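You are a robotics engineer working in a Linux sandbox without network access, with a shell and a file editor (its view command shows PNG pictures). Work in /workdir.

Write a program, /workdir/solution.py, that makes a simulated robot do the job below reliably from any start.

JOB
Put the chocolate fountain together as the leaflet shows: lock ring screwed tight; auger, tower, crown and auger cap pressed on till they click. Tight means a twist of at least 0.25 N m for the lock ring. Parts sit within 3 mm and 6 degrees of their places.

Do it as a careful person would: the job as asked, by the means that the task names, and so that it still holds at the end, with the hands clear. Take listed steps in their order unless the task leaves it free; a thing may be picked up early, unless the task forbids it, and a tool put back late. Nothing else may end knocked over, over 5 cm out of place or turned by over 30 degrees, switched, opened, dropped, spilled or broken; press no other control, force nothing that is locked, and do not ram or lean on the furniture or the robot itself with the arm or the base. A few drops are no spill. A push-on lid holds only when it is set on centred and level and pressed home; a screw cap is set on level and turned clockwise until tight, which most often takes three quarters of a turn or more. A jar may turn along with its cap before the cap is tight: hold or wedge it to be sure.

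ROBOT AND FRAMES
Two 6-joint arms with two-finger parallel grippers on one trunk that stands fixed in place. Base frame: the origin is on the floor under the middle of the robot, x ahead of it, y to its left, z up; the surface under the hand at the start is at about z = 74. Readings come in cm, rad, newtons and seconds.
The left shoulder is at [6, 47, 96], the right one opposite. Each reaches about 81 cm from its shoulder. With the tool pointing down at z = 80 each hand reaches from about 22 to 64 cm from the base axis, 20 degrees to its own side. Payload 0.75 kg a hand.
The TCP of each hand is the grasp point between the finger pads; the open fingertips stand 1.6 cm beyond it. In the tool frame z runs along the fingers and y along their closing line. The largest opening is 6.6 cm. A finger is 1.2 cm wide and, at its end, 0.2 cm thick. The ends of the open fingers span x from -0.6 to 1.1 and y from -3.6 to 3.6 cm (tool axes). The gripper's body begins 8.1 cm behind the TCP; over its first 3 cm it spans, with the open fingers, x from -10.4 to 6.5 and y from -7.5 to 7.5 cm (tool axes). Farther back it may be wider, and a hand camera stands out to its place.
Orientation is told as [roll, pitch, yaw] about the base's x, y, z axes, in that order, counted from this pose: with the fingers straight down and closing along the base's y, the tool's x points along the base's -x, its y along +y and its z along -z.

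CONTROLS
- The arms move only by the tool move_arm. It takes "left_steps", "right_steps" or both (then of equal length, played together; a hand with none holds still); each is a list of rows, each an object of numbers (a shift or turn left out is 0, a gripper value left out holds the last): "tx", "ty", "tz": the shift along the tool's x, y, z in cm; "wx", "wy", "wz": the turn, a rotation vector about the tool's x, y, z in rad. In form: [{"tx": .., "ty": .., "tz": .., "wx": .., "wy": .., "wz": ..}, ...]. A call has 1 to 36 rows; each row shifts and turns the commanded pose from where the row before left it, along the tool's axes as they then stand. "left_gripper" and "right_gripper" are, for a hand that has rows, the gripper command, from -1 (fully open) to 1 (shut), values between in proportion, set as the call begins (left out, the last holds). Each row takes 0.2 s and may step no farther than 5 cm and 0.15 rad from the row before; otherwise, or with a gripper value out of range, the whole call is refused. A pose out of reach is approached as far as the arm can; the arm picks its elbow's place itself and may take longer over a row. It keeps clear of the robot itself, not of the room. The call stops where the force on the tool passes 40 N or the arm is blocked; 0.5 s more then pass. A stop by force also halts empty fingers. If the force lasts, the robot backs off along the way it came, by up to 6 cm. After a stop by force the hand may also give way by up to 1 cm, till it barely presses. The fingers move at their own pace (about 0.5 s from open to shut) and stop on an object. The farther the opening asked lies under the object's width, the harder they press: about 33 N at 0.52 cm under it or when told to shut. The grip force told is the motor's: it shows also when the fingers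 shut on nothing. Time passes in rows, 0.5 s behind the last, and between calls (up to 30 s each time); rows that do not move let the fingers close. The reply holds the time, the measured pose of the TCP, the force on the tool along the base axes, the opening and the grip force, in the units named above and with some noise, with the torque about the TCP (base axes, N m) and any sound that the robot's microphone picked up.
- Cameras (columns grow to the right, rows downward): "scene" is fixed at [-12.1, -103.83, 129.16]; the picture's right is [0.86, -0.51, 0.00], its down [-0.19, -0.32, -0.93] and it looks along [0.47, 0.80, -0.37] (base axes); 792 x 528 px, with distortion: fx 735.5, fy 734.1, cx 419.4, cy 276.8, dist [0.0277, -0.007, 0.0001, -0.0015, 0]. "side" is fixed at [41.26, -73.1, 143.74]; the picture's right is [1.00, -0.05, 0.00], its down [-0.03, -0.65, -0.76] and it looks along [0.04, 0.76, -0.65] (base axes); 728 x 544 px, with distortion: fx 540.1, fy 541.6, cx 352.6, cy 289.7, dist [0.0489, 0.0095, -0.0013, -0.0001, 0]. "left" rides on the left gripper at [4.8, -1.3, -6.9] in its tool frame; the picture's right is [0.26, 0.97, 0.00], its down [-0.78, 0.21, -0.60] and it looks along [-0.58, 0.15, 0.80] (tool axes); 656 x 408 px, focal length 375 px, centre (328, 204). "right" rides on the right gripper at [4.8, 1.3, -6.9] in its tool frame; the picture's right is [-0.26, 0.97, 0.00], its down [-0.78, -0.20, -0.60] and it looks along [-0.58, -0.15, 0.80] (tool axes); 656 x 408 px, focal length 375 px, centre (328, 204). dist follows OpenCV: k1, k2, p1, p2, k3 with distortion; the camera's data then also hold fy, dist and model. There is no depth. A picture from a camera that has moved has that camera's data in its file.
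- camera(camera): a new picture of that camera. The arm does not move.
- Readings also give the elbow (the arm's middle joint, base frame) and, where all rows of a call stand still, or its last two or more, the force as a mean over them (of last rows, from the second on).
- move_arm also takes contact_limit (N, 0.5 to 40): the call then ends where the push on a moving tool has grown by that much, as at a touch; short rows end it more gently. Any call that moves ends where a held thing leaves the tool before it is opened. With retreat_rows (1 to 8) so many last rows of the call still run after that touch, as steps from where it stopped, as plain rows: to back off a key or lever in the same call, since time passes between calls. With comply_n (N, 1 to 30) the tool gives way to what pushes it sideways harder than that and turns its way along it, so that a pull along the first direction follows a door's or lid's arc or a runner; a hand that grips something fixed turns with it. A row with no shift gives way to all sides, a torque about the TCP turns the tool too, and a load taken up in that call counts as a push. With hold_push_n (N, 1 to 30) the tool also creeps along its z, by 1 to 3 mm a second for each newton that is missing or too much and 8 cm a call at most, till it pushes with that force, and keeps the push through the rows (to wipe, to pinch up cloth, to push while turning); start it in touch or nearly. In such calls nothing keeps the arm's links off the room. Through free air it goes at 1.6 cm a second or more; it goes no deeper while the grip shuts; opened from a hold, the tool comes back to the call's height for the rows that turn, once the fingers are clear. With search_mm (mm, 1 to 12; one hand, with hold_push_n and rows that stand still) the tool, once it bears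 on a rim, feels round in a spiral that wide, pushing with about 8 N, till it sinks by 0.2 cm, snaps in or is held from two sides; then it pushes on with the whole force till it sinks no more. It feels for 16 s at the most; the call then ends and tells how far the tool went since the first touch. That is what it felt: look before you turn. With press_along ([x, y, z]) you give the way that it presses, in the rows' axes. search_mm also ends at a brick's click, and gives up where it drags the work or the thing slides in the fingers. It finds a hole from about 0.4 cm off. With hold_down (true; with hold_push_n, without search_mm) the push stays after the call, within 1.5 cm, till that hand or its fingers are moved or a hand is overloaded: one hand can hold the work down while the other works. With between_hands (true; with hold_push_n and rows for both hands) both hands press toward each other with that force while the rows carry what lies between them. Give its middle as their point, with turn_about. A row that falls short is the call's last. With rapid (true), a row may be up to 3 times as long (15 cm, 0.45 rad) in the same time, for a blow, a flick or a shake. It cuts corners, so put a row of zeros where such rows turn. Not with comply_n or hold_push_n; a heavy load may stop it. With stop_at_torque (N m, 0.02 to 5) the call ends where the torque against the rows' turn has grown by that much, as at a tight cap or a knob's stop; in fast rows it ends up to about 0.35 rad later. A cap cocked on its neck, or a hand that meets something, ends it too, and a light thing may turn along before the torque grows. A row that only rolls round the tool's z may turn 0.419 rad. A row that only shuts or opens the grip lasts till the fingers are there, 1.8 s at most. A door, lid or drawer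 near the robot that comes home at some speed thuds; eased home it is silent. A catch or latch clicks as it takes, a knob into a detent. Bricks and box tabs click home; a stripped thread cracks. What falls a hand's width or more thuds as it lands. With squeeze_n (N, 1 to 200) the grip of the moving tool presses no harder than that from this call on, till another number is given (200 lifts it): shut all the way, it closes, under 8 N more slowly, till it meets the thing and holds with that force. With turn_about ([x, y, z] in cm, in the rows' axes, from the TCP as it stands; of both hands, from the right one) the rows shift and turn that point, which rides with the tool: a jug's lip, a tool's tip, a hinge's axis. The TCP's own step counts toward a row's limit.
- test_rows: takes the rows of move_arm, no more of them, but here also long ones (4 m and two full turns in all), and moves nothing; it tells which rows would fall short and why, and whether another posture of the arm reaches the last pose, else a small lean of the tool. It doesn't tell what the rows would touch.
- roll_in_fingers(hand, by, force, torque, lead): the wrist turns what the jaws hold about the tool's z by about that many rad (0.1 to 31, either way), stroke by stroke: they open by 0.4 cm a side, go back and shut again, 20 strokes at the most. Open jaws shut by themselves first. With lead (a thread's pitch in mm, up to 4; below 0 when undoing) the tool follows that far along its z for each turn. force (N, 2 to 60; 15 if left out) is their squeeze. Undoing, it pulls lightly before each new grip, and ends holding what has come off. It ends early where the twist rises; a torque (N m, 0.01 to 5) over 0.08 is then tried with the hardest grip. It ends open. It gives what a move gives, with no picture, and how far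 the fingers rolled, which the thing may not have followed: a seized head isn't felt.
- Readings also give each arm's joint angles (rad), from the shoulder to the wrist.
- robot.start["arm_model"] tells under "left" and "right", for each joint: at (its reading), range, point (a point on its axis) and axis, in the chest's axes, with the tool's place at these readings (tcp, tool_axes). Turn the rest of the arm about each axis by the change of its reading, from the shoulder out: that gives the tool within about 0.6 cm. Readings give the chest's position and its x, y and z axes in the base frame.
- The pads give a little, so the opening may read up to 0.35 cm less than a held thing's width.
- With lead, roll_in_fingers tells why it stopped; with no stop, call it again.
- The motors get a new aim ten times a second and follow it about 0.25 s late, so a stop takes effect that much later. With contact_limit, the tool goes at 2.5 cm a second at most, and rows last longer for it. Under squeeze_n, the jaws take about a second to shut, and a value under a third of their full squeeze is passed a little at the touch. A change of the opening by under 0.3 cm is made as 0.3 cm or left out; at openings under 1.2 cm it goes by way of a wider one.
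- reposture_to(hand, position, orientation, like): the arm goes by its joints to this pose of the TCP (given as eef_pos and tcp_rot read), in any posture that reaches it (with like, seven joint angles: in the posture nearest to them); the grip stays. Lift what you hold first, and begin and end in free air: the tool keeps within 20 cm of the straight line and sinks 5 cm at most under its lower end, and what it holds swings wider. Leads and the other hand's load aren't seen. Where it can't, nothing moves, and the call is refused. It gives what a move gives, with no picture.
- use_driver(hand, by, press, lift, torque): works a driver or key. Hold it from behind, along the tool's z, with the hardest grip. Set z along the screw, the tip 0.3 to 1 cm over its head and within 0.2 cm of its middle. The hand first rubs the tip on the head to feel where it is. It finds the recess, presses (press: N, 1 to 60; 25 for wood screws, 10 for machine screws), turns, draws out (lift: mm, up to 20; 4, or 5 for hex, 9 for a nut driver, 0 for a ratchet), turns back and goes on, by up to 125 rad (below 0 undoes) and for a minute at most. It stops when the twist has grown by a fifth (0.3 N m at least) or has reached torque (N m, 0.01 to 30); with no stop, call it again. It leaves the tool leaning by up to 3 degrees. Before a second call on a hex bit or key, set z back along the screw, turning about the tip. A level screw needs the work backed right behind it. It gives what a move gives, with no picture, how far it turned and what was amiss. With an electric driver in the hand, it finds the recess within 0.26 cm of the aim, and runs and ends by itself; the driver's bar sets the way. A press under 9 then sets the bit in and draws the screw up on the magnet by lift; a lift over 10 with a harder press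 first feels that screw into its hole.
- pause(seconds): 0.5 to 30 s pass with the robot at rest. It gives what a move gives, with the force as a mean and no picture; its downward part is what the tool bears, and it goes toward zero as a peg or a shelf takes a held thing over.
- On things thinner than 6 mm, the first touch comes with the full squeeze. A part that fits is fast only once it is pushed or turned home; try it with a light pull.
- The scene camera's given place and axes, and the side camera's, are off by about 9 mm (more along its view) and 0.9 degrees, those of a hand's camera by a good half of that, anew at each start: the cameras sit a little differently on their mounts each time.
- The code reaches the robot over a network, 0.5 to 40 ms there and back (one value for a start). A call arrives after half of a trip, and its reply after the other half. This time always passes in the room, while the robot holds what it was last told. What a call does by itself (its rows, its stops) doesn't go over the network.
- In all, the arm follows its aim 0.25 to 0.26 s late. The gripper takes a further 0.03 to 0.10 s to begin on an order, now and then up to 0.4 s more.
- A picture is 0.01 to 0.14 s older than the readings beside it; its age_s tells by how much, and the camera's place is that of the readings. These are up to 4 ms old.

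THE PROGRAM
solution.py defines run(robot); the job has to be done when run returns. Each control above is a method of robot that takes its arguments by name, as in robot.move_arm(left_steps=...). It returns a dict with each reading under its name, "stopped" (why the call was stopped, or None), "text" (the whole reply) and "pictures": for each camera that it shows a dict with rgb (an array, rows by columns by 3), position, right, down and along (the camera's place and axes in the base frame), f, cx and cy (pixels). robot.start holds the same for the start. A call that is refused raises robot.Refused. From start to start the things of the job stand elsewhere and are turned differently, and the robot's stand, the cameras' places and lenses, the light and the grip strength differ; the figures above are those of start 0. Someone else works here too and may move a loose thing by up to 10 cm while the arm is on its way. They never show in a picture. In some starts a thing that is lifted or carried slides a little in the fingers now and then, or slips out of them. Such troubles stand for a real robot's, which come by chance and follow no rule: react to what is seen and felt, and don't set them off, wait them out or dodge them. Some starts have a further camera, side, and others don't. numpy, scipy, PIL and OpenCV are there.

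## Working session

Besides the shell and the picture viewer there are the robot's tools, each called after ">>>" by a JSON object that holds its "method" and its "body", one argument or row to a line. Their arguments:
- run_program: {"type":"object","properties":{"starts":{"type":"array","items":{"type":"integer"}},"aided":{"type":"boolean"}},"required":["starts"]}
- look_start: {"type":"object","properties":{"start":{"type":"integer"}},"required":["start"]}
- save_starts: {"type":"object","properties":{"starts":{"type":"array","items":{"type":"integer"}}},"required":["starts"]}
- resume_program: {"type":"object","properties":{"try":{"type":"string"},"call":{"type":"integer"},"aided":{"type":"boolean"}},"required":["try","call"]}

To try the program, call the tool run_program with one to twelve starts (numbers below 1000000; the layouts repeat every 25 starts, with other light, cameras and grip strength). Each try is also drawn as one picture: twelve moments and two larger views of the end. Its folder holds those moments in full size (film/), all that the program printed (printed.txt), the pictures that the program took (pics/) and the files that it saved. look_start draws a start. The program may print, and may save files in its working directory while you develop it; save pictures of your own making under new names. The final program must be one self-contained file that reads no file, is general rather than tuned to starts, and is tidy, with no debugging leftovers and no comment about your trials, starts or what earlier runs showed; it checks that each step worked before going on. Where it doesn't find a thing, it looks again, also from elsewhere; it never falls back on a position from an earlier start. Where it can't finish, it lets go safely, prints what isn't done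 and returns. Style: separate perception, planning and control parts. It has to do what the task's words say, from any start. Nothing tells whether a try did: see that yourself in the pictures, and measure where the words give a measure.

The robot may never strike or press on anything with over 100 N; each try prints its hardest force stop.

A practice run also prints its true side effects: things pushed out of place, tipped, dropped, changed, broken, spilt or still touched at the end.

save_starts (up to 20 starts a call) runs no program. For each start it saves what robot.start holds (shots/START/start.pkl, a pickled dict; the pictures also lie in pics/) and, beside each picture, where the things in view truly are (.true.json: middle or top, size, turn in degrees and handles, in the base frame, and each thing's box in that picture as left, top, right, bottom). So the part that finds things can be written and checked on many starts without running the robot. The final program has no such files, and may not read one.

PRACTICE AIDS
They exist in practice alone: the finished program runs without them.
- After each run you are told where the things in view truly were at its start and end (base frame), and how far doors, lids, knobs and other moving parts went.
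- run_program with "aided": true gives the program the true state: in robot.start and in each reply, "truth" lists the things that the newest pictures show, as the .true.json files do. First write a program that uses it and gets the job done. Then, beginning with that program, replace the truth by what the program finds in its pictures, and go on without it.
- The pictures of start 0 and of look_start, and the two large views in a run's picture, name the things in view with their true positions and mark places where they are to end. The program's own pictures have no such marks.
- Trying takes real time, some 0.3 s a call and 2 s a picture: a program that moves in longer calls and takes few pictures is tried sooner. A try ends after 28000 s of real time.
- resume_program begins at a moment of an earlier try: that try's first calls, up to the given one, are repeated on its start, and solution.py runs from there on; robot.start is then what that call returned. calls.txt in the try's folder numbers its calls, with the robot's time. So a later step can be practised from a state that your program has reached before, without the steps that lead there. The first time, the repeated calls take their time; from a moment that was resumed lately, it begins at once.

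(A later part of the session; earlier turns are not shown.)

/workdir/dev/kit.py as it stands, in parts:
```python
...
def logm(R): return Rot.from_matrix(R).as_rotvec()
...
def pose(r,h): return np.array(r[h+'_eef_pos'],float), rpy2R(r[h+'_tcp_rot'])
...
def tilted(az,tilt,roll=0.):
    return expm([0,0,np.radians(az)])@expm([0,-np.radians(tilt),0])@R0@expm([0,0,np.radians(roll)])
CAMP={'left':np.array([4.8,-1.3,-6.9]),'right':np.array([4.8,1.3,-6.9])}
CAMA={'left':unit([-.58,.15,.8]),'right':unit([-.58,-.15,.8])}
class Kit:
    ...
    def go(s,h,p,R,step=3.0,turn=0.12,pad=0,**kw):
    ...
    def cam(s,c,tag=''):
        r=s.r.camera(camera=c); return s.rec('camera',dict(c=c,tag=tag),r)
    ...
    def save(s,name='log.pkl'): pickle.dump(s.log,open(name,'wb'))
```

```bash
cd /workdir && python3 -c "
import pickle, numpy as np, cv2
L=pickle.load(open('runs/003_start0/log.pkl','rb'))
for i in (11,19):
    print(L[i][2]['stopped']); print(L[i][2]['text'])
print(L[8][2]['truth'])
ims=[cv2.imread(f'runs/003_start0/pics/{n}.png')[::-1,::-1] for n in ['009_left','012_left','016_left','018_left','023_right','026_right','028_right','030_right']]
cv2.imwrite('dev/v.png',np.vstack([np.hstack(ims[2*i:2*i+2]) for i in range(4)]))
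"
```

```text
None
t: 13.4
left_eef_pos: [64.4, 14.44, 96.48]
left_tcp_rot: [-0.007, -0.487, -0.253]
left_contact_force: [0.2, 0.5, 0.8]
left_wrist_torque: [-0.05, 0.07, 0.0]
left_width: 6.61
left_finger_force: 0.0
left_joint angles: [0.546, 1.065, 0.0, 0.209, -0.129, 1.4, 0.283]
left_elbow: [30.89, 31.9, 105.4]
left hand out of reach, approached as far as the arm can: row 1 (row 1: the arm is stretched; short by 2.1 cm and 0.0 rad)
right_eef_pos: [33.51, -40.89, 108.96]
right_tcp_rot: [-0.004, 0.019, 0.005]
right_contact_force: [5.2, 1.8, 2.4]
right_wrist_torque: [0.01, 0.09, -0.1]
right_width: 6.61
right_finger_force: 0.0
right_joint angles: [0.218, -0.239, 0.0, 1.731, 0.0, 1.67, 0.211]
right_elbow: [4.7, -47.3, 126.6]
left joints allow a turn about the tool's z of: [3.316, -2.793]
chest position: [0.0, -0.01, 96.0]
chest axes: [[1.0, 0.0, 0.0], [0.0, 1.0, 0.0], [0.0, 0.0, 1.0]]
None
t: 23.4
left_eef_pos: [39.77, 32.02, 103.81]
left_tcp_rot: [-0.009, -0.344, -0.169]
left_contact_force: [4.7, -3.1, 1.1]
left_wrist_torque: [0.05, 0.01, 0.05]
left_width: 6.61
left_finger_force: 0.0
left_joint angles: [0.466, -0.175, 0.0, 1.878, -0.101, 1.108, 0.325]
left_elbow: [6.6, 46.71, 126.61]
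right_eef_pos: [57.77, -8.61, 98.26]
right_tcp_rot: [-0.002, -0.424, 0.228]
right_contact_force: [-2.9, -4.0, -0.2]
right_wrist_torque: [-0.02, 0.01, -0.06]
right_width: 6.61
right_finger_force: 0.2
right_joint angles: [0.696, 1.009, 0.0, 0.241, -0.188, 1.511, 0.442]
right_elbow: [27.9, -28.73, 107.01]
right hand out of reach, approached as far as the arm can: row 7 (row 7: the arm is stretched; short by 2.5 cm and 0.017 rad)
right joints allow a turn about the tool's z of: [2.618, -3.491]
chest position: [0.0, -0.01, 96.0]
chest axes: [[1.0, 0.0, 0.0001], [0.0, 1.0, 0.0], [-0.0001, 0.0, 1.0]]
[{'name': 'fountain base', 'centre': [46.5, 5.0, 79.0], 'size': [15.0, 15.0, 10.0], 'yaw': -90.0, 'tilt': 0, 'foot_top_z': [74.0, 84.0]}, {'name': 'fountain basin', 'centre': [39.7, 26.5, 76.0], 'size': [17.6, 17.3, 4.0], 'yaw': -85.0, 'tilt': 0, 'foot_top_z': [74.0, 78.0]}, {'name': 'sealing ring', 'centre': [65.2, 22.1, 74.4], 'size': [4.6, 4.6, 0.8], 'yaw': 129.0, 'tilt': 0, 'foot_top_z': [74.0, 74.8]}, {'name': 'large tier', 'centre': [36.8, -15.9, 75.8], 'size': [13.6, 13.3, 3.5], 'yaw': 98.0, 'tilt': 0, 'foot_top_z': [74.0, 77.5]}, {'name': 'medium tier', 'centre': [52.9, -12.1, 75.5], 'size': [10.7, 10.5, 3.1], 'yaw': -83.0, 'tilt': 0, 'foot_top_z': [74.0, 77.1]}, {'name': 'small tier', 'centre': [33.9, -33.1, 75.3], 'size': [8.0, 7.8, 2.7], 'yaw': -45.0, 'tilt': 0, 'foot_top_z': [74.0, 76.7]}, {'name': 'lock ring', 'centre': [47.6, 48.0, 74.7], 'size': [5.0, 5.0, 1.4], 'yaw': -170.0, 'tilt': 0, 'foot_top_z': [74.0, 75.4]}, {'name': 'auger', 'centre': [61.3, 36.9, 82.8], 'size': [1.9, 1.9, 16.6], 'yaw': 74.0, 'tilt': 0, 'foot_top_z': [74.5, 91.1]}, {'name': 'fountain tower', 'centre': [46.5, -34.2, 76.2], 'size': [4.9, 4.9, 13.5], 'yaw': -166.0, 'tilt': 96, 'foot_top_z': [73.1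, 79.3]}, {'name': 'fountain crown', 'centre': [65.4, -32.5, 75.3], 'size': [5.4, 5.4, 2.6], 'yaw': -178.0, 'tilt': 0, 'foot_top_z': [74.0, 76.6]}, {'name': 'auger cap', 'centre': [53.7, 20.4, 74.9], 'size': [2.5, 2.5, 1.8], 'yaw': 37.0, 'tilt': 0, 'foot_top_z': [74.0, 75.8]}, {'name': 'fountain leaflet', 'centre': [73.8, -5.9, 87.3], 'size': [42.0, 19.3, 26.5], 'yaw': -85.0, 'tilt': 0, 'foot_top_z': [74.0, 100.5]}, {'name': 'basket slat', 'centre': [43.5, -45.7, 76.4], 'size': [22.1, 0.6, 3.6], 'yaw': 0.0, 'tilt': 0, 'foot_top_z': [74.6, 78.2]}, {'name': 'basket slat', 'centre': [43.5, -48.9, 76.4], 'size': [22.1, 0.6, 3.6], 'yaw': 0.0, 'tilt': 0, 'foot_top_z': [74.6, 78.2]}, {'name': 'basket slat', 'centre': [43.5, -52.1, 76.4], 'size': [22.1, 0.6, 3.6], 'yaw': 0.0, 'tilt': 0, 'foot_top_z': [74.6, 78.2]}, {'name': 'basket slat', 'centre': [43.5, -55.3, 76.4], 'size': [22.1, 0.6, 3.6], 'yaw': 0.0, 'tilt': 0, 'foot_top_z': [74.6, 78.2]}]
```

View /workdir/dev/v.png

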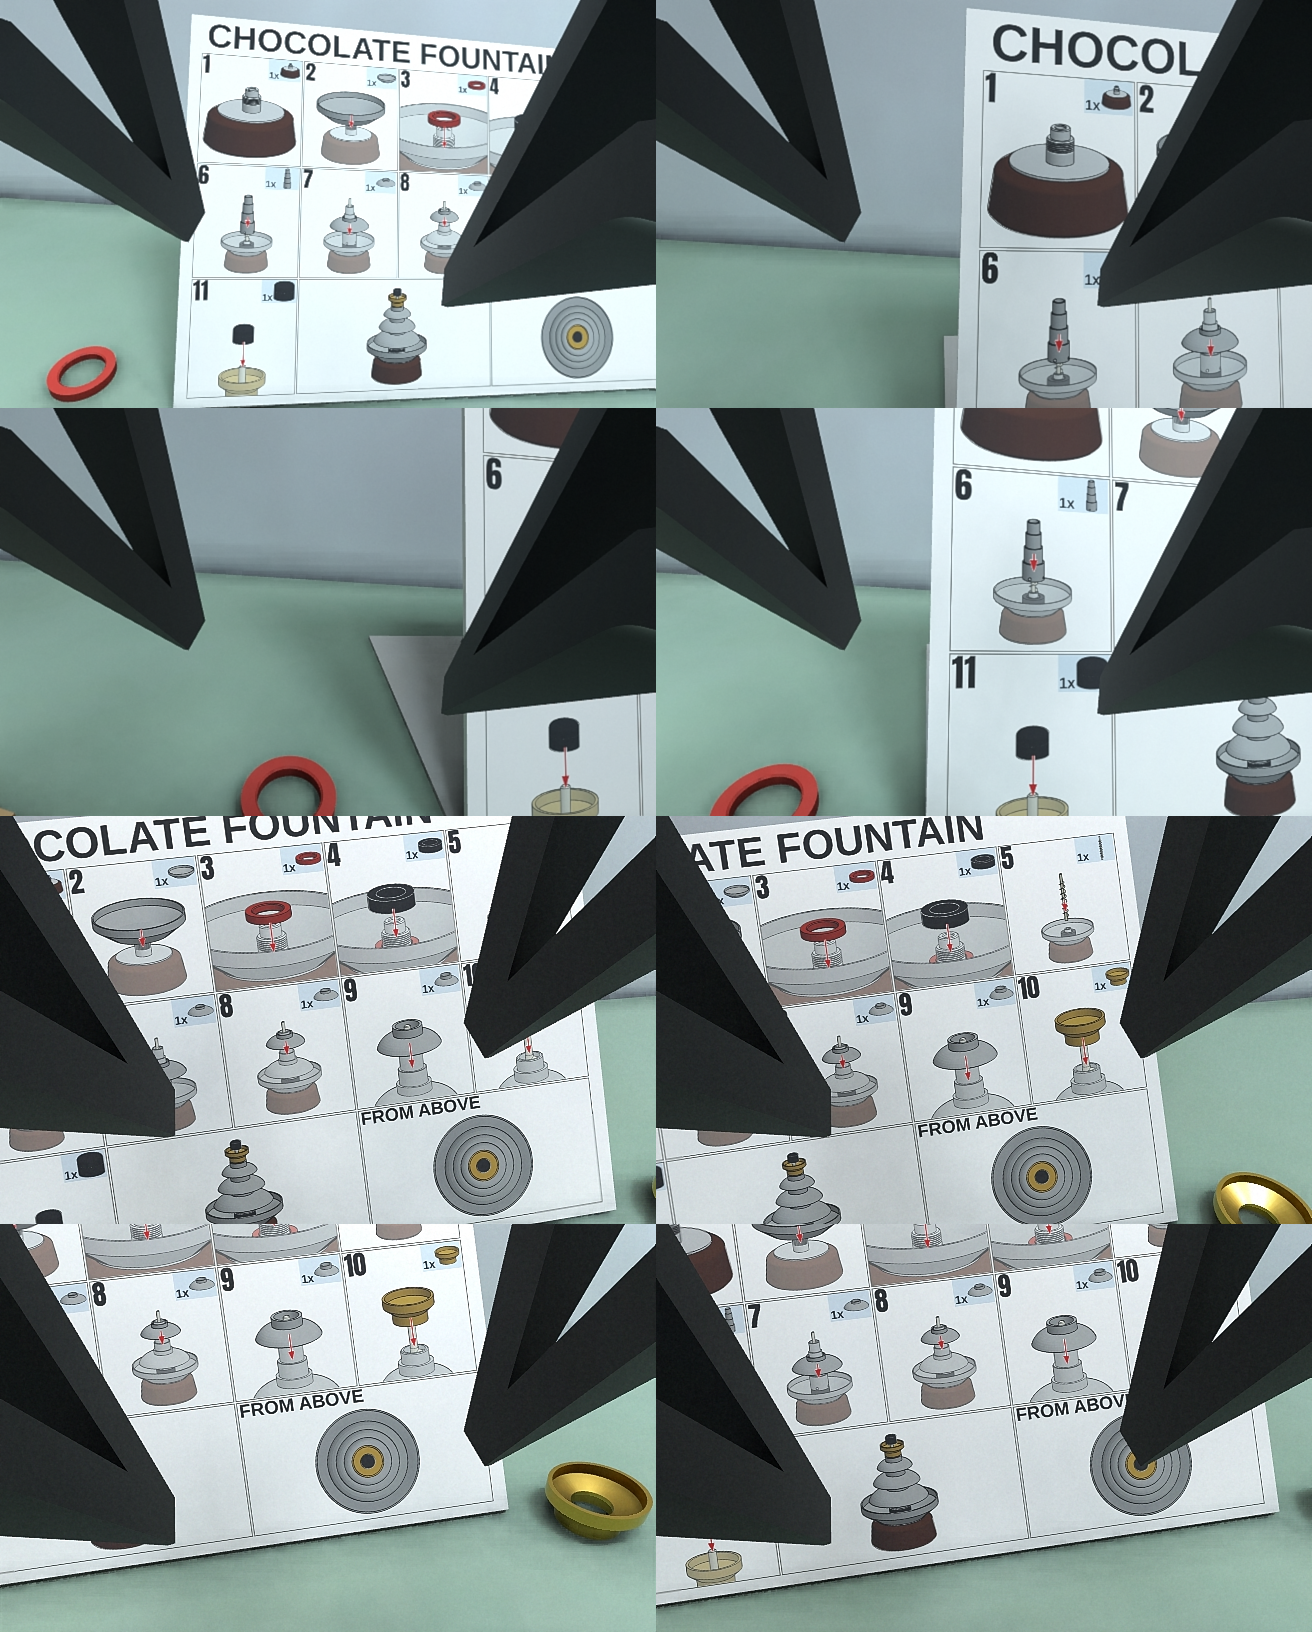

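```bash
cd /workdir && cat >> dev/kit.py <<'E'
def rotz(a): c,s=np.cos(a),np.sin(a); return np.array([[c,-s,0],[s,c,0],[0,0,1.]])
def roty(a): c,s=np.cos(a),np.sin(a); return np.array([[c,0,s],[0,1.,0],[-s,0,c]])
def rotx(a): c,s=np.cos(a),np.sin(a); return np.array([[1.,0,0],[0,c,-s],[0,s,c]])
SIDE={'left':1.,'right':-1.}
L1=np.array([5.955,0,30.]); L2=30.0; L3=19.97
RT=np.array([[0,0,1.],[0,1,0],[-1,0,0]])
def q6(q): return np.array(q,float)[[0,1,3,4,5,6]]
def fk(h,q,full=False):
    s=SIDE[h]; p=np.array([6,47*s,96.]); P=[];A=[]
    R=rotz(-s*q[0]); P.append(p);A.append(np.array([0,0,-s]))
    P.append(p);A.append(R[:,1]); R=R@roty(q[1]); p=p+R@L1
    P.append(p);A.append(R[:,1]); R=R@roty(q[2]-np.pi/2)
    P.append(p);A.append(-s*R[:,0]); R=R@rotx(-s*q[3]); p=p+R[:,0]*L2
    P.append(p);A.append(R[:,1]); R=R@roty(q[4])
    P.append(p);A.append(-s*R[:,0]); R=R@rotx(-s*q[5]); p=p+R[:,0]*L3
    R=R@RT
    return (p,R,np.array(P),np.array(A)) if full else (p,R)
E
python3 -c "
import sys; sys.path.insert(0,'dev')
from kit import *
L=pickle.load(open('runs/003_start0/log.pkl','rb'))
for n,a,r in L:
  if n=='camera': continue
  for h in SIDE:
    p,R=fk(h,q6(r[h+'_joint angles'])); pm,Rm=pose(r,h)
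    print(h,np.round(p-pm,2),np.round(np.degrees(logm(R@Rm.T)),2),end='  ')
  print()
"
```

```text
left [ 0.06 -0.   -0.01] [0.06 0.04 0.01]  right [-0.02 -0.03 -0.04] [-0.06  0.09  0.11]  
left [ 0.01 -0.   -0.01] [0.01 0.11 0.02]  right [-0.07  0.    0.  ] [-0.04  0.08  0.12]  
left [ 0.01 -0.   -0.01] [0.01 0.11 0.02]  right [-0.06  0.    0.  ] [0.04 0.13 0.01]  
left [ 0.01 -0.   -0.01] [0.01 0.11 0.02]  right [-0.03 -0.03 -0.01] [0.01 0.08 0.07]  
left [ 0.01 -0.   -0.01] [0.01 0.11 0.02]  right [-0.01  0.02 -0.02] [0.03 0.04 0.12]  
left [ 0.01 -0.   -0.01] [0.01 0.11 0.02]  right [-0.04 -0.02 -0.01] [-0.03  0.11  0.06]  
left [-0.01 -0.03 -0.04] [ 0.    0.13 -0.02]  right [ 0.01 -0.01 -0.01] [-0.02  0.05  0.11]  
left [ 0.01 -0.01  0.05] [-0.06 -0.08 -0.16]  right [ 0.01 -0.01 -0.01] [-0.02  0.05  0.11]  
left [-0.02 -0.    0.02] [ 0.14  0.01 -0.08]  right [ 0.01 -0.01 -0.01] [-0.02  0.05  0.11]  
left [-0.02  0.05 -0.05] [-0.03  0.15 -0.01]  right [ 0.01 -0.01 -0.01] [-0.02  0.05  0.11]  
left [0.   0.01 0.04] [ 0.01 -0.07 -0.11]  right [ 0.01 -0.01 -0.01] [-0.02  0.05  0.11]  
left [-0.01 -0.01  0.05] [ 0.05 -0.07 -0.08]  right [ 0.02 -0.01 -0.01] [-0.02  0.05  0.11]  
left [-0.03 -0.06 -0.03] [-0.02  0.12 -0.16]  right [ 0.02 -0.01 -0.01] [-0.02  0.05  0.11]  
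left [-0.02 -0.03  0.02] [ 0.08 -0.07 -0.1 ]  right [ 0.02 -0.02 -0.03] [-0.09  0.01  0.01]  
left [-0.02  0.02  0.02] [ 0.01 -0.01 -0.02]  right [-0.01  0.   -0.07] [-0.01  0.04  0.08]  
left [-0.01  0.02  0.02] [ 0.01 -0.01 -0.02]  right [-0.02 -0.01 -0.03] [-0.13  0.13 -0.01]  
left [-0.01  0.02  0.02] [ 0.01 -0.01 -0.02]  right [-0.04 -0.01 -0.03] [-0.1   0.17  0.03]  
left [-0.01  0.01  0.02] [ 0.01 -0.01 -0.02]  right [ 0.02 -0.01  0.05] [ 0.09 -0.04  0.08]  
```

```bash
cd /workdir && cat >> dev/kit.py <<'E'
LO=np.array([-3.054,-1.815,0.22,-3.054,-1.83,-3.054]); HI=np.array([3.054,1.22,3.1,3.054,2.19,3.054])
def ik(h,p,R,near=None):
    s=SIDE[h]; w=p-R[:,2]*L3-np.array([6,47*s,96.])
    az=np.arctan2(w[1],w[0]); r=np.hypot(w[0],w[1]); d=np.hypot(r,w[2]); a=np.linalg.norm(L1)
    c=(d*d-a*a-L2*L2)/(2*a*L2)
    if c>1: return None
    bend=np.arccos(c); off=np.arctan2(L1[0],L1[2])
    q2=np.pi/2-np.arctan2(w[2],r)-np.arctan2(L2*np.sin(bend),a+L2*np.cos(bend))-off; q3=bend+off
    M=(rotz(az)@roty(q2+q3-np.pi/2)).T@R@RT.T
    out=[]
    for sg in(1,-1):
        b=sg*np.arccos(np.clip(M[0,0],-1,1)); a1=np.arctan2(sg*M[1,0],-sg*M[2,0]); a2=np.arctan2(sg*M[0,1],sg*M[0,2])
        q=np.array([-s*az,q2,q3,-s*a1,b,-s*a2])
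        if (q>LO).all() and (q<HI).all(): out.append(q)
    if not out: return None
    return min(out,key=lambda q:np.abs(q-near).sum() if near is not None else -q[4])
def azim(h,p): return np.degrees(np.arctan2(p[1]-47*SIDE[h],p[0]-6))
def view_pose(h,target,dist,az,tilt,roll=0.):
    R=tilted(az,tilt,roll); return np.array(target)-dist*(R@CAMA[h])-R@CAMP[h],R
def safe_look(k,h,target,dist,daz,tilt,roll=0.,tag='',zs=None):
    p,R=view_pose(h,target,dist,azim(h,target)+daz,tilt,roll)
    if ik(h,p,R) is None: print('unreachable',tag,p); return
    p0,Ra=k.cmd[h]
    if zs is not None:
        if p0[2]<zs: k.go(h,[p0[0],p0[1],zs],Ra)
        if p[2]<zs: k.go(h,[p[0],p[1],zs],R)
    r=k.go(h,p,R)
    if 'reach' in r['text']: print('SHORT'); k.cmd[h]=pose(r,h)
    return k.cam(h,tag)
E
cat > dev/e2.py <<'E'
def run(robot):
    k=Kit(robot)
    k.go('right',[35,-25,104],tilted(20,0))
    L='left'
    for d,t in((15,15),(13,30),(13,45)): safe_look(k,L,(46.5,5,82.5),d,0,t,tag='hub')
    safe_look(k,L,(46.5,5,82.5),14,0,0,tag='hub')
    safe_look(k,L,(39.7,26.5,76),24,0,-30,tag='basin',zs=95)
    safe_look(k,L,(39.7,26.5,76),20,0,0,tag='basin')
    safe_look(k,L,(39.7,26.5,76),20,0,38,tag='basin')
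    safe_look(k,L,(47.6,48,74.7),13,0,-20,tag='lock',zs=85)
    safe_look(k,L,(47.6,48,74.7),13,0,15,tag='lock')
    safe_look(k,L,(61.3,36.9,77),14,0,20,tag='auger')
    safe_look(k,L,(61.3,36.9,83),20,0,45,tag='auger')
    safe_look(k,L,(61.3,36.9,89),13,0,45,tag='auger')
    safe_look(k,L,(61.3,36.9,91),12,0,0,tag='auger',zs=92)
    safe_look(k,L,(53.7,20.4,75),13,0,0,tag='cap',zs=96)
    safe_look(k,L,(53.7,20.4,75),13,0,15,tag='cap')
    safe_look(k,L,(65.2,22.1,74.5),14,0,15,tag='seal')
    k.go(L,[45,25,100],tilted(-20,10))
    k.go(L,[35,35,104],tilted(-20,0))
    H='right'
    safe_look(k,H,(36.8,-15.9,76),20,0,-30,tag='large',zs=95)
    safe_look(k,H,(36.8,-15.9,76),16,0,5,tag='large')
    safe_look(k,H,(36.8,-15.9,76),17,0,30,tag='large')
    safe_look(k,H,(33.9,-33.1,76),14,0,-30,tag='small',zs=86)
    safe_look(k,H,(33.9,-33.1,76),13,0,25,tag='small')
    safe_look(k,H,(46.5,-34.2,76),18,0,-30,tag='tower',zs=86)
    safe_look(k,H,(41,-35.5,75.5),13,0,20,tag='tower')
    safe_look(k,H,(46.5,-34.2,76),16,90,0,tag='tower',zs=86)
    safe_look(k,H,(52.9,-12.1,76),15,0,0,tag='medium',zs=86)
    safe_look(k,H,(52.9,-12.1,76),14,0,25,tag='medium')
    safe_look(k,H,(65.4,-32.5,76),14,0,0,tag='crown',zs=86)
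    safe_look(k,H,(65.4,-32.5,76),12,0,20,tag='crown')
    k.save()
E
cat dev/kit.py dev/e2.py > solution.py
python3 -c "
import sys; sys.path.insert(0,'dev')
from kit import *
for h in SIDE:
  for i in range(5):
    q=np.random.uniform(LO,HI); q[:2]*=.3; print(np.round(ik(h,*fk(h,q),near=q)-q,4))
for t,d,tg in ((20,14,(61.3,36.9,77)),(38,20,(39.7,26.5,76)),(30,17,(36.8,-15.9,76)),(25,13,(33.9,-33.1,76)),(20,13,(41,-35.5,75.5))): print(view_pose('left',tg,d,0,t)[0])
"
```

```text
[-0. -0. -0. -0. -0.  0.]
[ 0.  0.  0.  0.  0. -0.]
[ 0.  0.  0. -0.  0.  0.]
[ 0. -0.  0.  0. -0.  0.]
[-0. -0.  0.  0. -0. -0.]
[ 0. -0.  0. -0.  0. -0.]
[-0. -0.  0.  0.  0.  0.]
[ 0. -0.  0.  0.  0.  0.]
[-0.  0.  0. -0. -0. -0.]
[-0.  0.  0. -0. -0.  0.]
[56.70322517 36.09884405 79.90943596]
[28.7285535  24.79834864 78.98740888]
[ 29.05946803 -17.15140366  79.27613969]
[ 29.93137181 -33.75107339  78.01753753]
[ 37.22231362 -36.15107339  77.85574893]
```

>>> {"method": "run_program", "body": {
  "starts": [0]
}}

```text
start 0: the program ran to its end; ended at 77 s after 77 calls; force stops 0; side effects: none; picture: runs/004_start0/film.png
truly, at the start (base frame, cm): fountain base middle [46.5, 5.0, 79.0], turned -90.0 degrees; fountain basin middle [39.7, 26.5, 76.0], turned -85.0 degrees; sealing ring middle [65.2, 22.1, 74.4], turned 129.0 degrees; large tier middle [36.8, -15.9, 75.8], turned 98.0 degrees; medium tier middle [52.9, -12.1, 75.5], turned -83.0 degrees; small tier middle [33.9, -33.1, 75.3], turned -45.0 degrees; lock ring middle [47.6, 48.0, 74.7], turned -170.0 degrees; auger middle [61.3, 36.9, 82.8], turned 74.0 degrees; fountain tower middle [46.5, -34.2, 76.2], turned -166.0 degrees; fountain crown middle [65.4, -32.5, 75.3], turned -178.0 degrees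; auger cap middle [53.7, 20.4, 74.9], turned 37.0 degrees; auger block middle [61.3, 36.9, 74.9], turned -106.0 degrees
truly, at the end (base frame, cm): fountain base middle [46.5, 5.0, 79.0], turned -90.0 degrees; fountain basin middle [39.7, 26.5, 76.0], turned -85.0 degrees; sealing ring middle [65.2, 22.1, 74.4], turned 129.0 degrees; large tier middle [36.8, -15.9, 75.8], turned 98.0 degrees; medium tier middle [52.9, -12.1, 75.5], turned -83.0 degrees; small tier middle [33.6, -33.2, 75.3], turned -45.0 degrees; lock ring middle [47.6, 48.0, 74.7], turned -170.0 degrees; auger middle [61.3, 36.9, 82.8], turned 74.0 degrees; fountain tower middle [46.5, -34.2, 76.2], turned -166.0 degrees; fountain crown middle [65.4, -32.5, 75.3], turned -178.0 degrees; auger cap middle [53.7, 20.4, 74.9], turned 37.0 degrees; basket slat middle [43.5, -45.7, 76.4], turned 0.0 degrees; basket slat middle [43.5, -48.9, 76.4], turned 0.0 degrees; slat block middle [43.5, -50.5, 74.9], turned -90.0 degrees; basket slat middle [43.5, -52.1, 76.4], turned 0.0 degrees; basket slat middle [43.5, -55.3, 76.4], turned 0.0 degrees
t=42.6 right cmd [ 34.65 -15.65  87.29] err [0.38 0.25 0.4 ] rot [ 0.56 -0.7  -0.53] F [2.5, 1.7, 2.8] w 6.61
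t=44.4 right cmd [ 32.51 -18.67  81.49] err [-0.05  0.21 -0.25] rot [-0.3   0.45  0.11] F [3.6, 4.9, -1.9] w 6.61
t=45.9 right cmd [ 30.46 -20.52  79.28] err [0.59 0.33 0.23] rot [-1.92  2.18  0.04] F [3.1, 3.3, -3.6] w 6.61
SHORT
t=47.2 right cmd [ 31.05 -20.19  86.  ] err [-0.59 -0.25 -0.73] rot [-0.41  0.4   0.4 ] F [-0.6, -2.2, -4.8] w 6.61
t=49.5 right cmd [ 32.89 -32.71  86.  ] err [-0.74  0.22  0.06] rot [ 0.86 -0.37  0.39] F [-5.3, -3.0, 1.4] w 6.61
t=50.4 right cmd [ 32.89 -32.71  81.39] err [-0.16  0.51  0.26] rot [ 0.93 -0.85  0.36] F [0.0, 0.1, 2.6] w 6.61
t=52.6 right cmd [ 30.06 -34.29  78.02] err [-0.03  0.31  0.33] rot [ 0.69 -0.34  0.15] F [2.4, 0.3, 0.5] w 6.61
t=54.2 right cmd [ 30.06 -34.29  86.  ] err [-0.81 -0.13 -0.37] rot [ 0.14  0.54 -0.13] F [-0.3, -0.7, -3.1] w 6.61
t=56.6 right cmd [ 45.   -33.21  86.  ] err [-0.65  0.32  0.02] rot [ 1.   -0.01  0.71] F [-9.1, -2.4, 1.1] w 6.61
t=57.3 right cmd [ 45.   -33.21  85.32] err [-0.5   0.32  0.25] rot [0.91 0.08 0.74] F [-4.4, -1.6, 1.4] w 6.61
t=59.7 right cmd [ 37.21 -36.06  77.86] err [0.1  0.39 0.16] rot [ 1.16 -0.28 -0.11] F [5.0, 2.4, 0.3] w 6.61
t=60.9 right cmd [ 37.21 -36.06  86.  ] err [-0.97  0.04 -0.55] rot [0.46 1.   0.59] F [-1.1, -0.8, -4.2] w 6.61
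t=64.3 right cmd [ 46.8  -38.81  86.  ] err [-0.7   0.35  0.02] rot [ 1.04  0.33 -0.22] F [-7.7, -0.7, 0.1] w 6.61
t=65.2 right cmd [ 46.8  -38.81  81.91] err [-0.43  0.33  0.43] rot [ 0.97 -0.41 -0.06] F [1.4, 0.1, 2.1] w 6.61
t=66.2 right cmd [ 46.8  -38.81  86.  ] err [-1.06  0.21 -0.92] rot [0.71 1.37 0.07] F [-1.7, 0.1, -4.2] w 6.61
t=68.9 right cmd [ 49.2  -13.67  86.  ] err [-0.59 -0.34  0.25] rot [0.06 0.4  0.36] F [-7.9, -7.3, 0.7] w 6.61
t=69.8 right cmd [ 49.2  -13.67  81.11] err [-0.12 -0.01  0.59] rot [ 0.38 -0.22  0.24] F [0.9, 1.4, 2.1] w 6.61
t=71.4 right cmd [ 48.54 -14.34  78.5 ] err [-0.45 -0.17 -0.72] rot [-0.34  0.98  0.16] F [6.9, 4.0, -4.3] w 6.61
t=72.6 right cmd [ 48.54 -14.34  86.  ] err [-0.57 -0.28 -1.36] rot [-0.71  1.21  0.2 ] F [-0.2, -0.8, -3.3] w 6.61
t=74.8 right cmd [ 61.98 -32.51  86.  ] err [-0.74  0.02 -0.05] rot [0.82 0.5  0.26] F [-13.7, -4.1, 0.5] w 6.61
t=75.7 right cmd [ 61.98 -32.51  80.31] err [-0.38  0.06  0.52] rot [ 0.85 -0.09  0.15] F [1.6, -0.3, 2.3] w 6.61
t=76.9 right cmd [ 62.41 -32.71  77.8 ] err [-0.78  0.17 -1.17] rot [ 0.39  1.63 -0.05] F [9.4, 1.8, -4.5] w 6.61
```

```bash
cd /workdir && cat > dev/sheet.py <<'E'
import sys,glob,cv2,numpy as np,os
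def sheet(files,out='dev/v.png',cols=2,scale=1.0):
    ims=[]
    for f in files:
        im=cv2.imread(f)
        if 'left' in f or 'right' in f: im=im[::-1,::-1].copy()
        im=cv2.resize(im,(int(656*scale),int(408*scale)),interpolation=cv2.INTER_AREA)
        cv2.putText(im,os.path.basename(f)[:-4],(4,14),0,0.5,(0,255,255),1); ims.append(im)
    while len(ims)%cols: ims.append(ims[0]*0)
    cv2.imwrite(out,np.vstack([np.hstack(ims[i:i+cols]) for i in range(0,len(ims),cols)]))
if __name__=='__main__':
    d=sys.argv[1]; fs=sorted(glob.glob(d+'/pics/*.png')); fs=[f for f in fs if not os.path.basename(f).startswith('000')]
    a,b=int(sys.argv[2]),int(sys.argv[3]); print(len(fs))
    sheet(fs[a:b],sys.argv[6] if len(sys.argv)>6 else 'dev/v.png',int(sys.argv[4]) if len(sys.argv)>4 else 2,float(sys.argv[5]) if len(sys.argv)>5 else 1.)
E
python3 dev/sheet.py runs/004_start0 0 8; python3 dev/sheet.py runs/004_start0 8 16 2 1 dev/v2.png; python3 dev/sheet.py runs/004_start0 16 28 3 0.75 dev/v3.png; grep -n -B1 -E "SHORT|unreach" runs/004_start0/printed.txt
```

```text
28
28
28
10-t=15.9 left cmd [29.44 30.75 78.99] err [ 1.72 -0.86  2.33] rot [ 5.82 10.49  0.15] F [2.0, -0.6, 0.0] w 6.61
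11:SHORT
--
17-t=25.0 left cmd [49.92 37.25 84.63] err [ 1.95 -0.02 -2.59] rot [ 1.24  9.11 -0.07] F [5.4, -0.3, -3.1] w 6.61
18:SHORT
--
32-t=45.9 right cmd [ 30.46 -20.52  79.28] err [0.59 0.33 0.23] rot [-1.92  2.18  0.04] F [3.1, 3.3, -3.6] w 6.61
33:SHORT
```

View /workdir/dev/v.png

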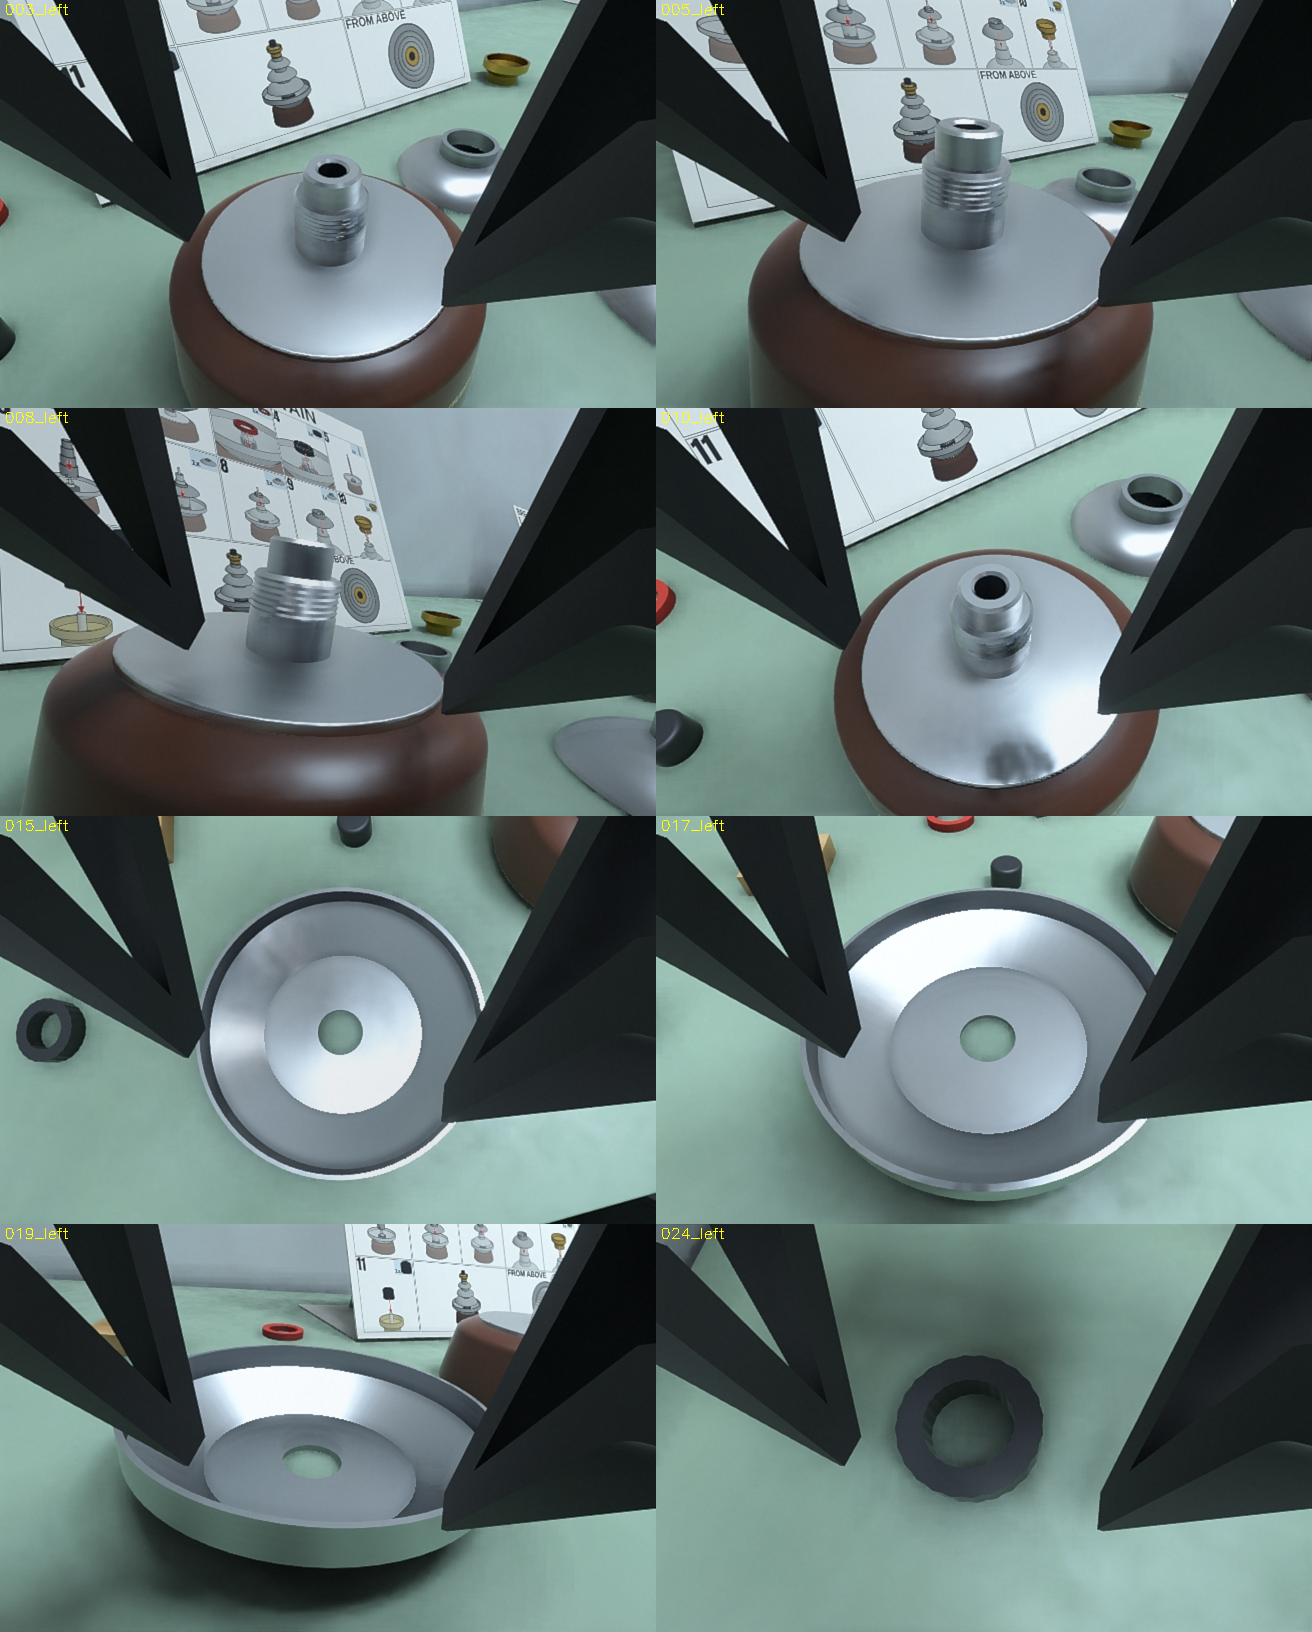

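View /workdir/dev/v2.png

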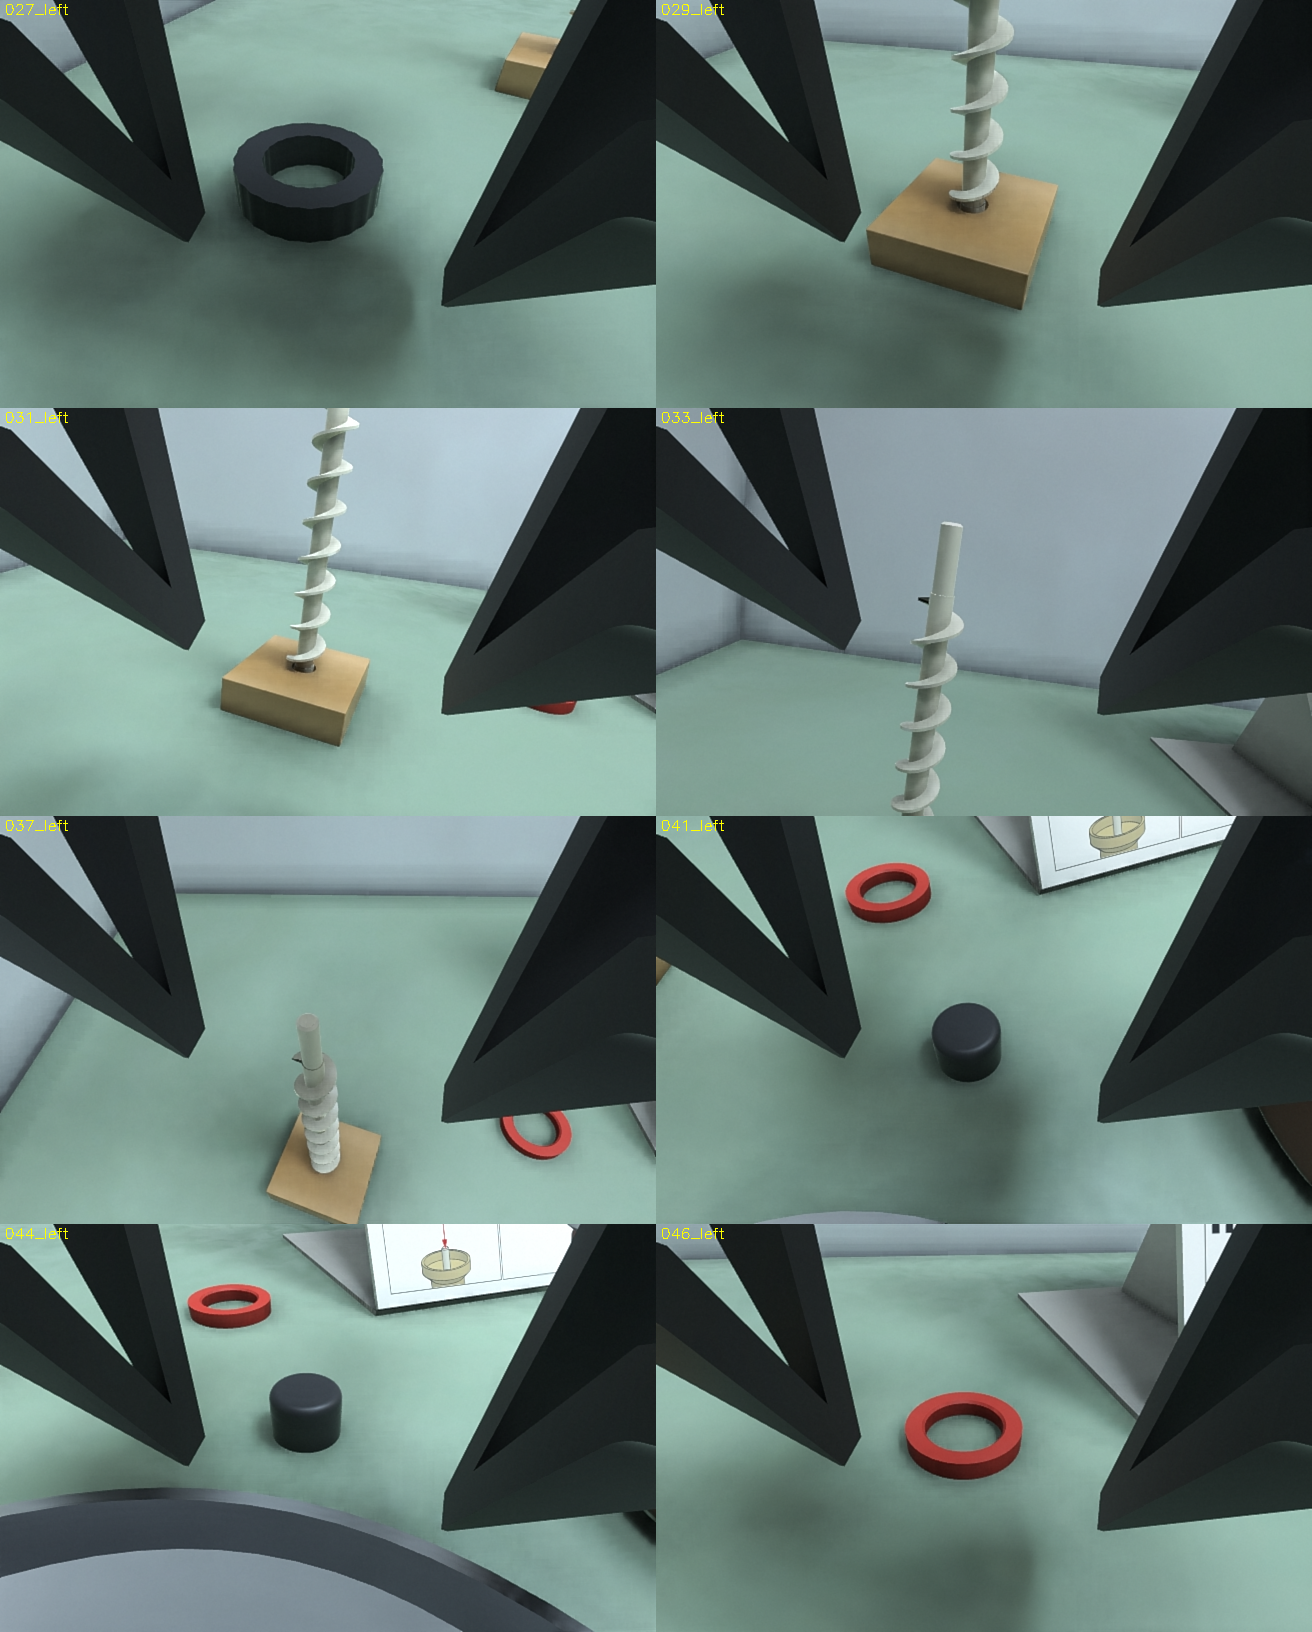

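View /workdir/dev/v3.png

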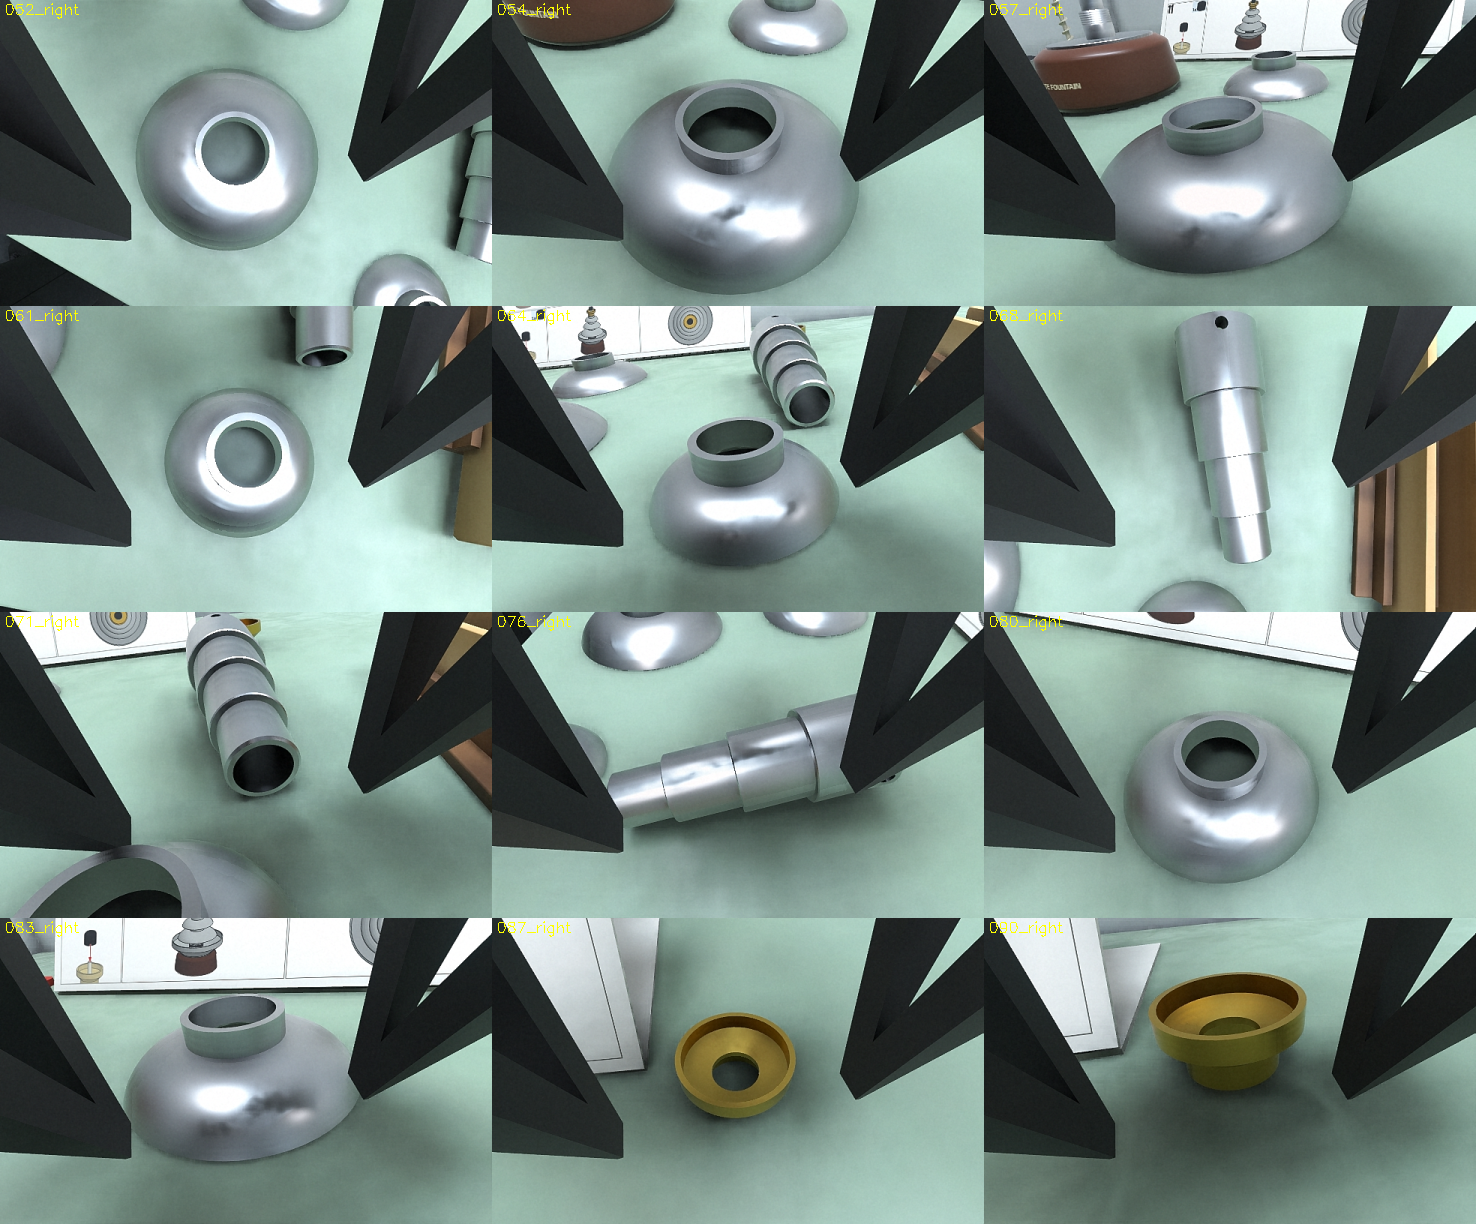

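```bash
cd /workdir && python3 -c "
import pickle, numpy as np, cv2
L=pickle.load(open('runs/004_start0/log.pkl','rb'))
for n,a,r in L:
    for l in r['text'].split('\n'):
        if 'reach' in l: print(l, r['left_joint angles'], r['right_joint angles'])
def crop(f,cx,cy,w,s):
    im=cv2.imread(f)[::-1,::-1]; c=im[cy-w:cy+w,cx-w:cx+w]; return cv2.resize(c,(s,s),interpolation=cv2.INTER_CUBIC)
d='runs/004_start0/pics/'; e='runs/003_start0/pics/'
g=lambda im:(255*(im/255.)**0.6).astype(np.uint8)
a=[g(crop(d+'010_left.png',335,190,45,400)),g(crop(d+'003_left.png',334,185,45,400)),crop(d+'033_left.png',285,170,70,400)]
b=[crop(e+'012_left.png',405,150,40,400),crop(e+'026_right.png',410,90,70,400),crop(d+'029_left.png',318,195,35,400)]
cv2.imwrite('dev/v.png',np.vstack([np.hstack(a),np.hstack(b)]))
"
```

```text
left hand out of reach, approached as far as the arm can: row 5 (row 5: the arm can't take that pose from this posture; short by 1.2 cm and 0.105 rad) [0.613, 0.049, 0.0, 2.597, -0.49, 0.051, 0.555] [0.654, 0.024, 0.0, 1.623, 0.002, 1.494, 0.311]
left hand out of reach, approached as far as the arm can: row 3 (row 3: the arm can't take that pose from this posture; short by 0.5 cm and 0.035 rad) [0.216, 0.375, 0.0, 2.093, -0.309, 0.052, 0.342] [0.654, 0.024, 0.0, 1.623, 0.002, 1.494, 0.311]
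right hand out of reach, approached as far as the arm can: row 4 (row 4: the arm can't take that pose from this posture; short by 0.4 cm and 0.052 rad) [0.417, -0.168, 0.0, 1.815, -0.01, 1.482, 0.061] [0.826, 0.25, 0.0, 2.391, -0.422, 0.033, 0.456]
```

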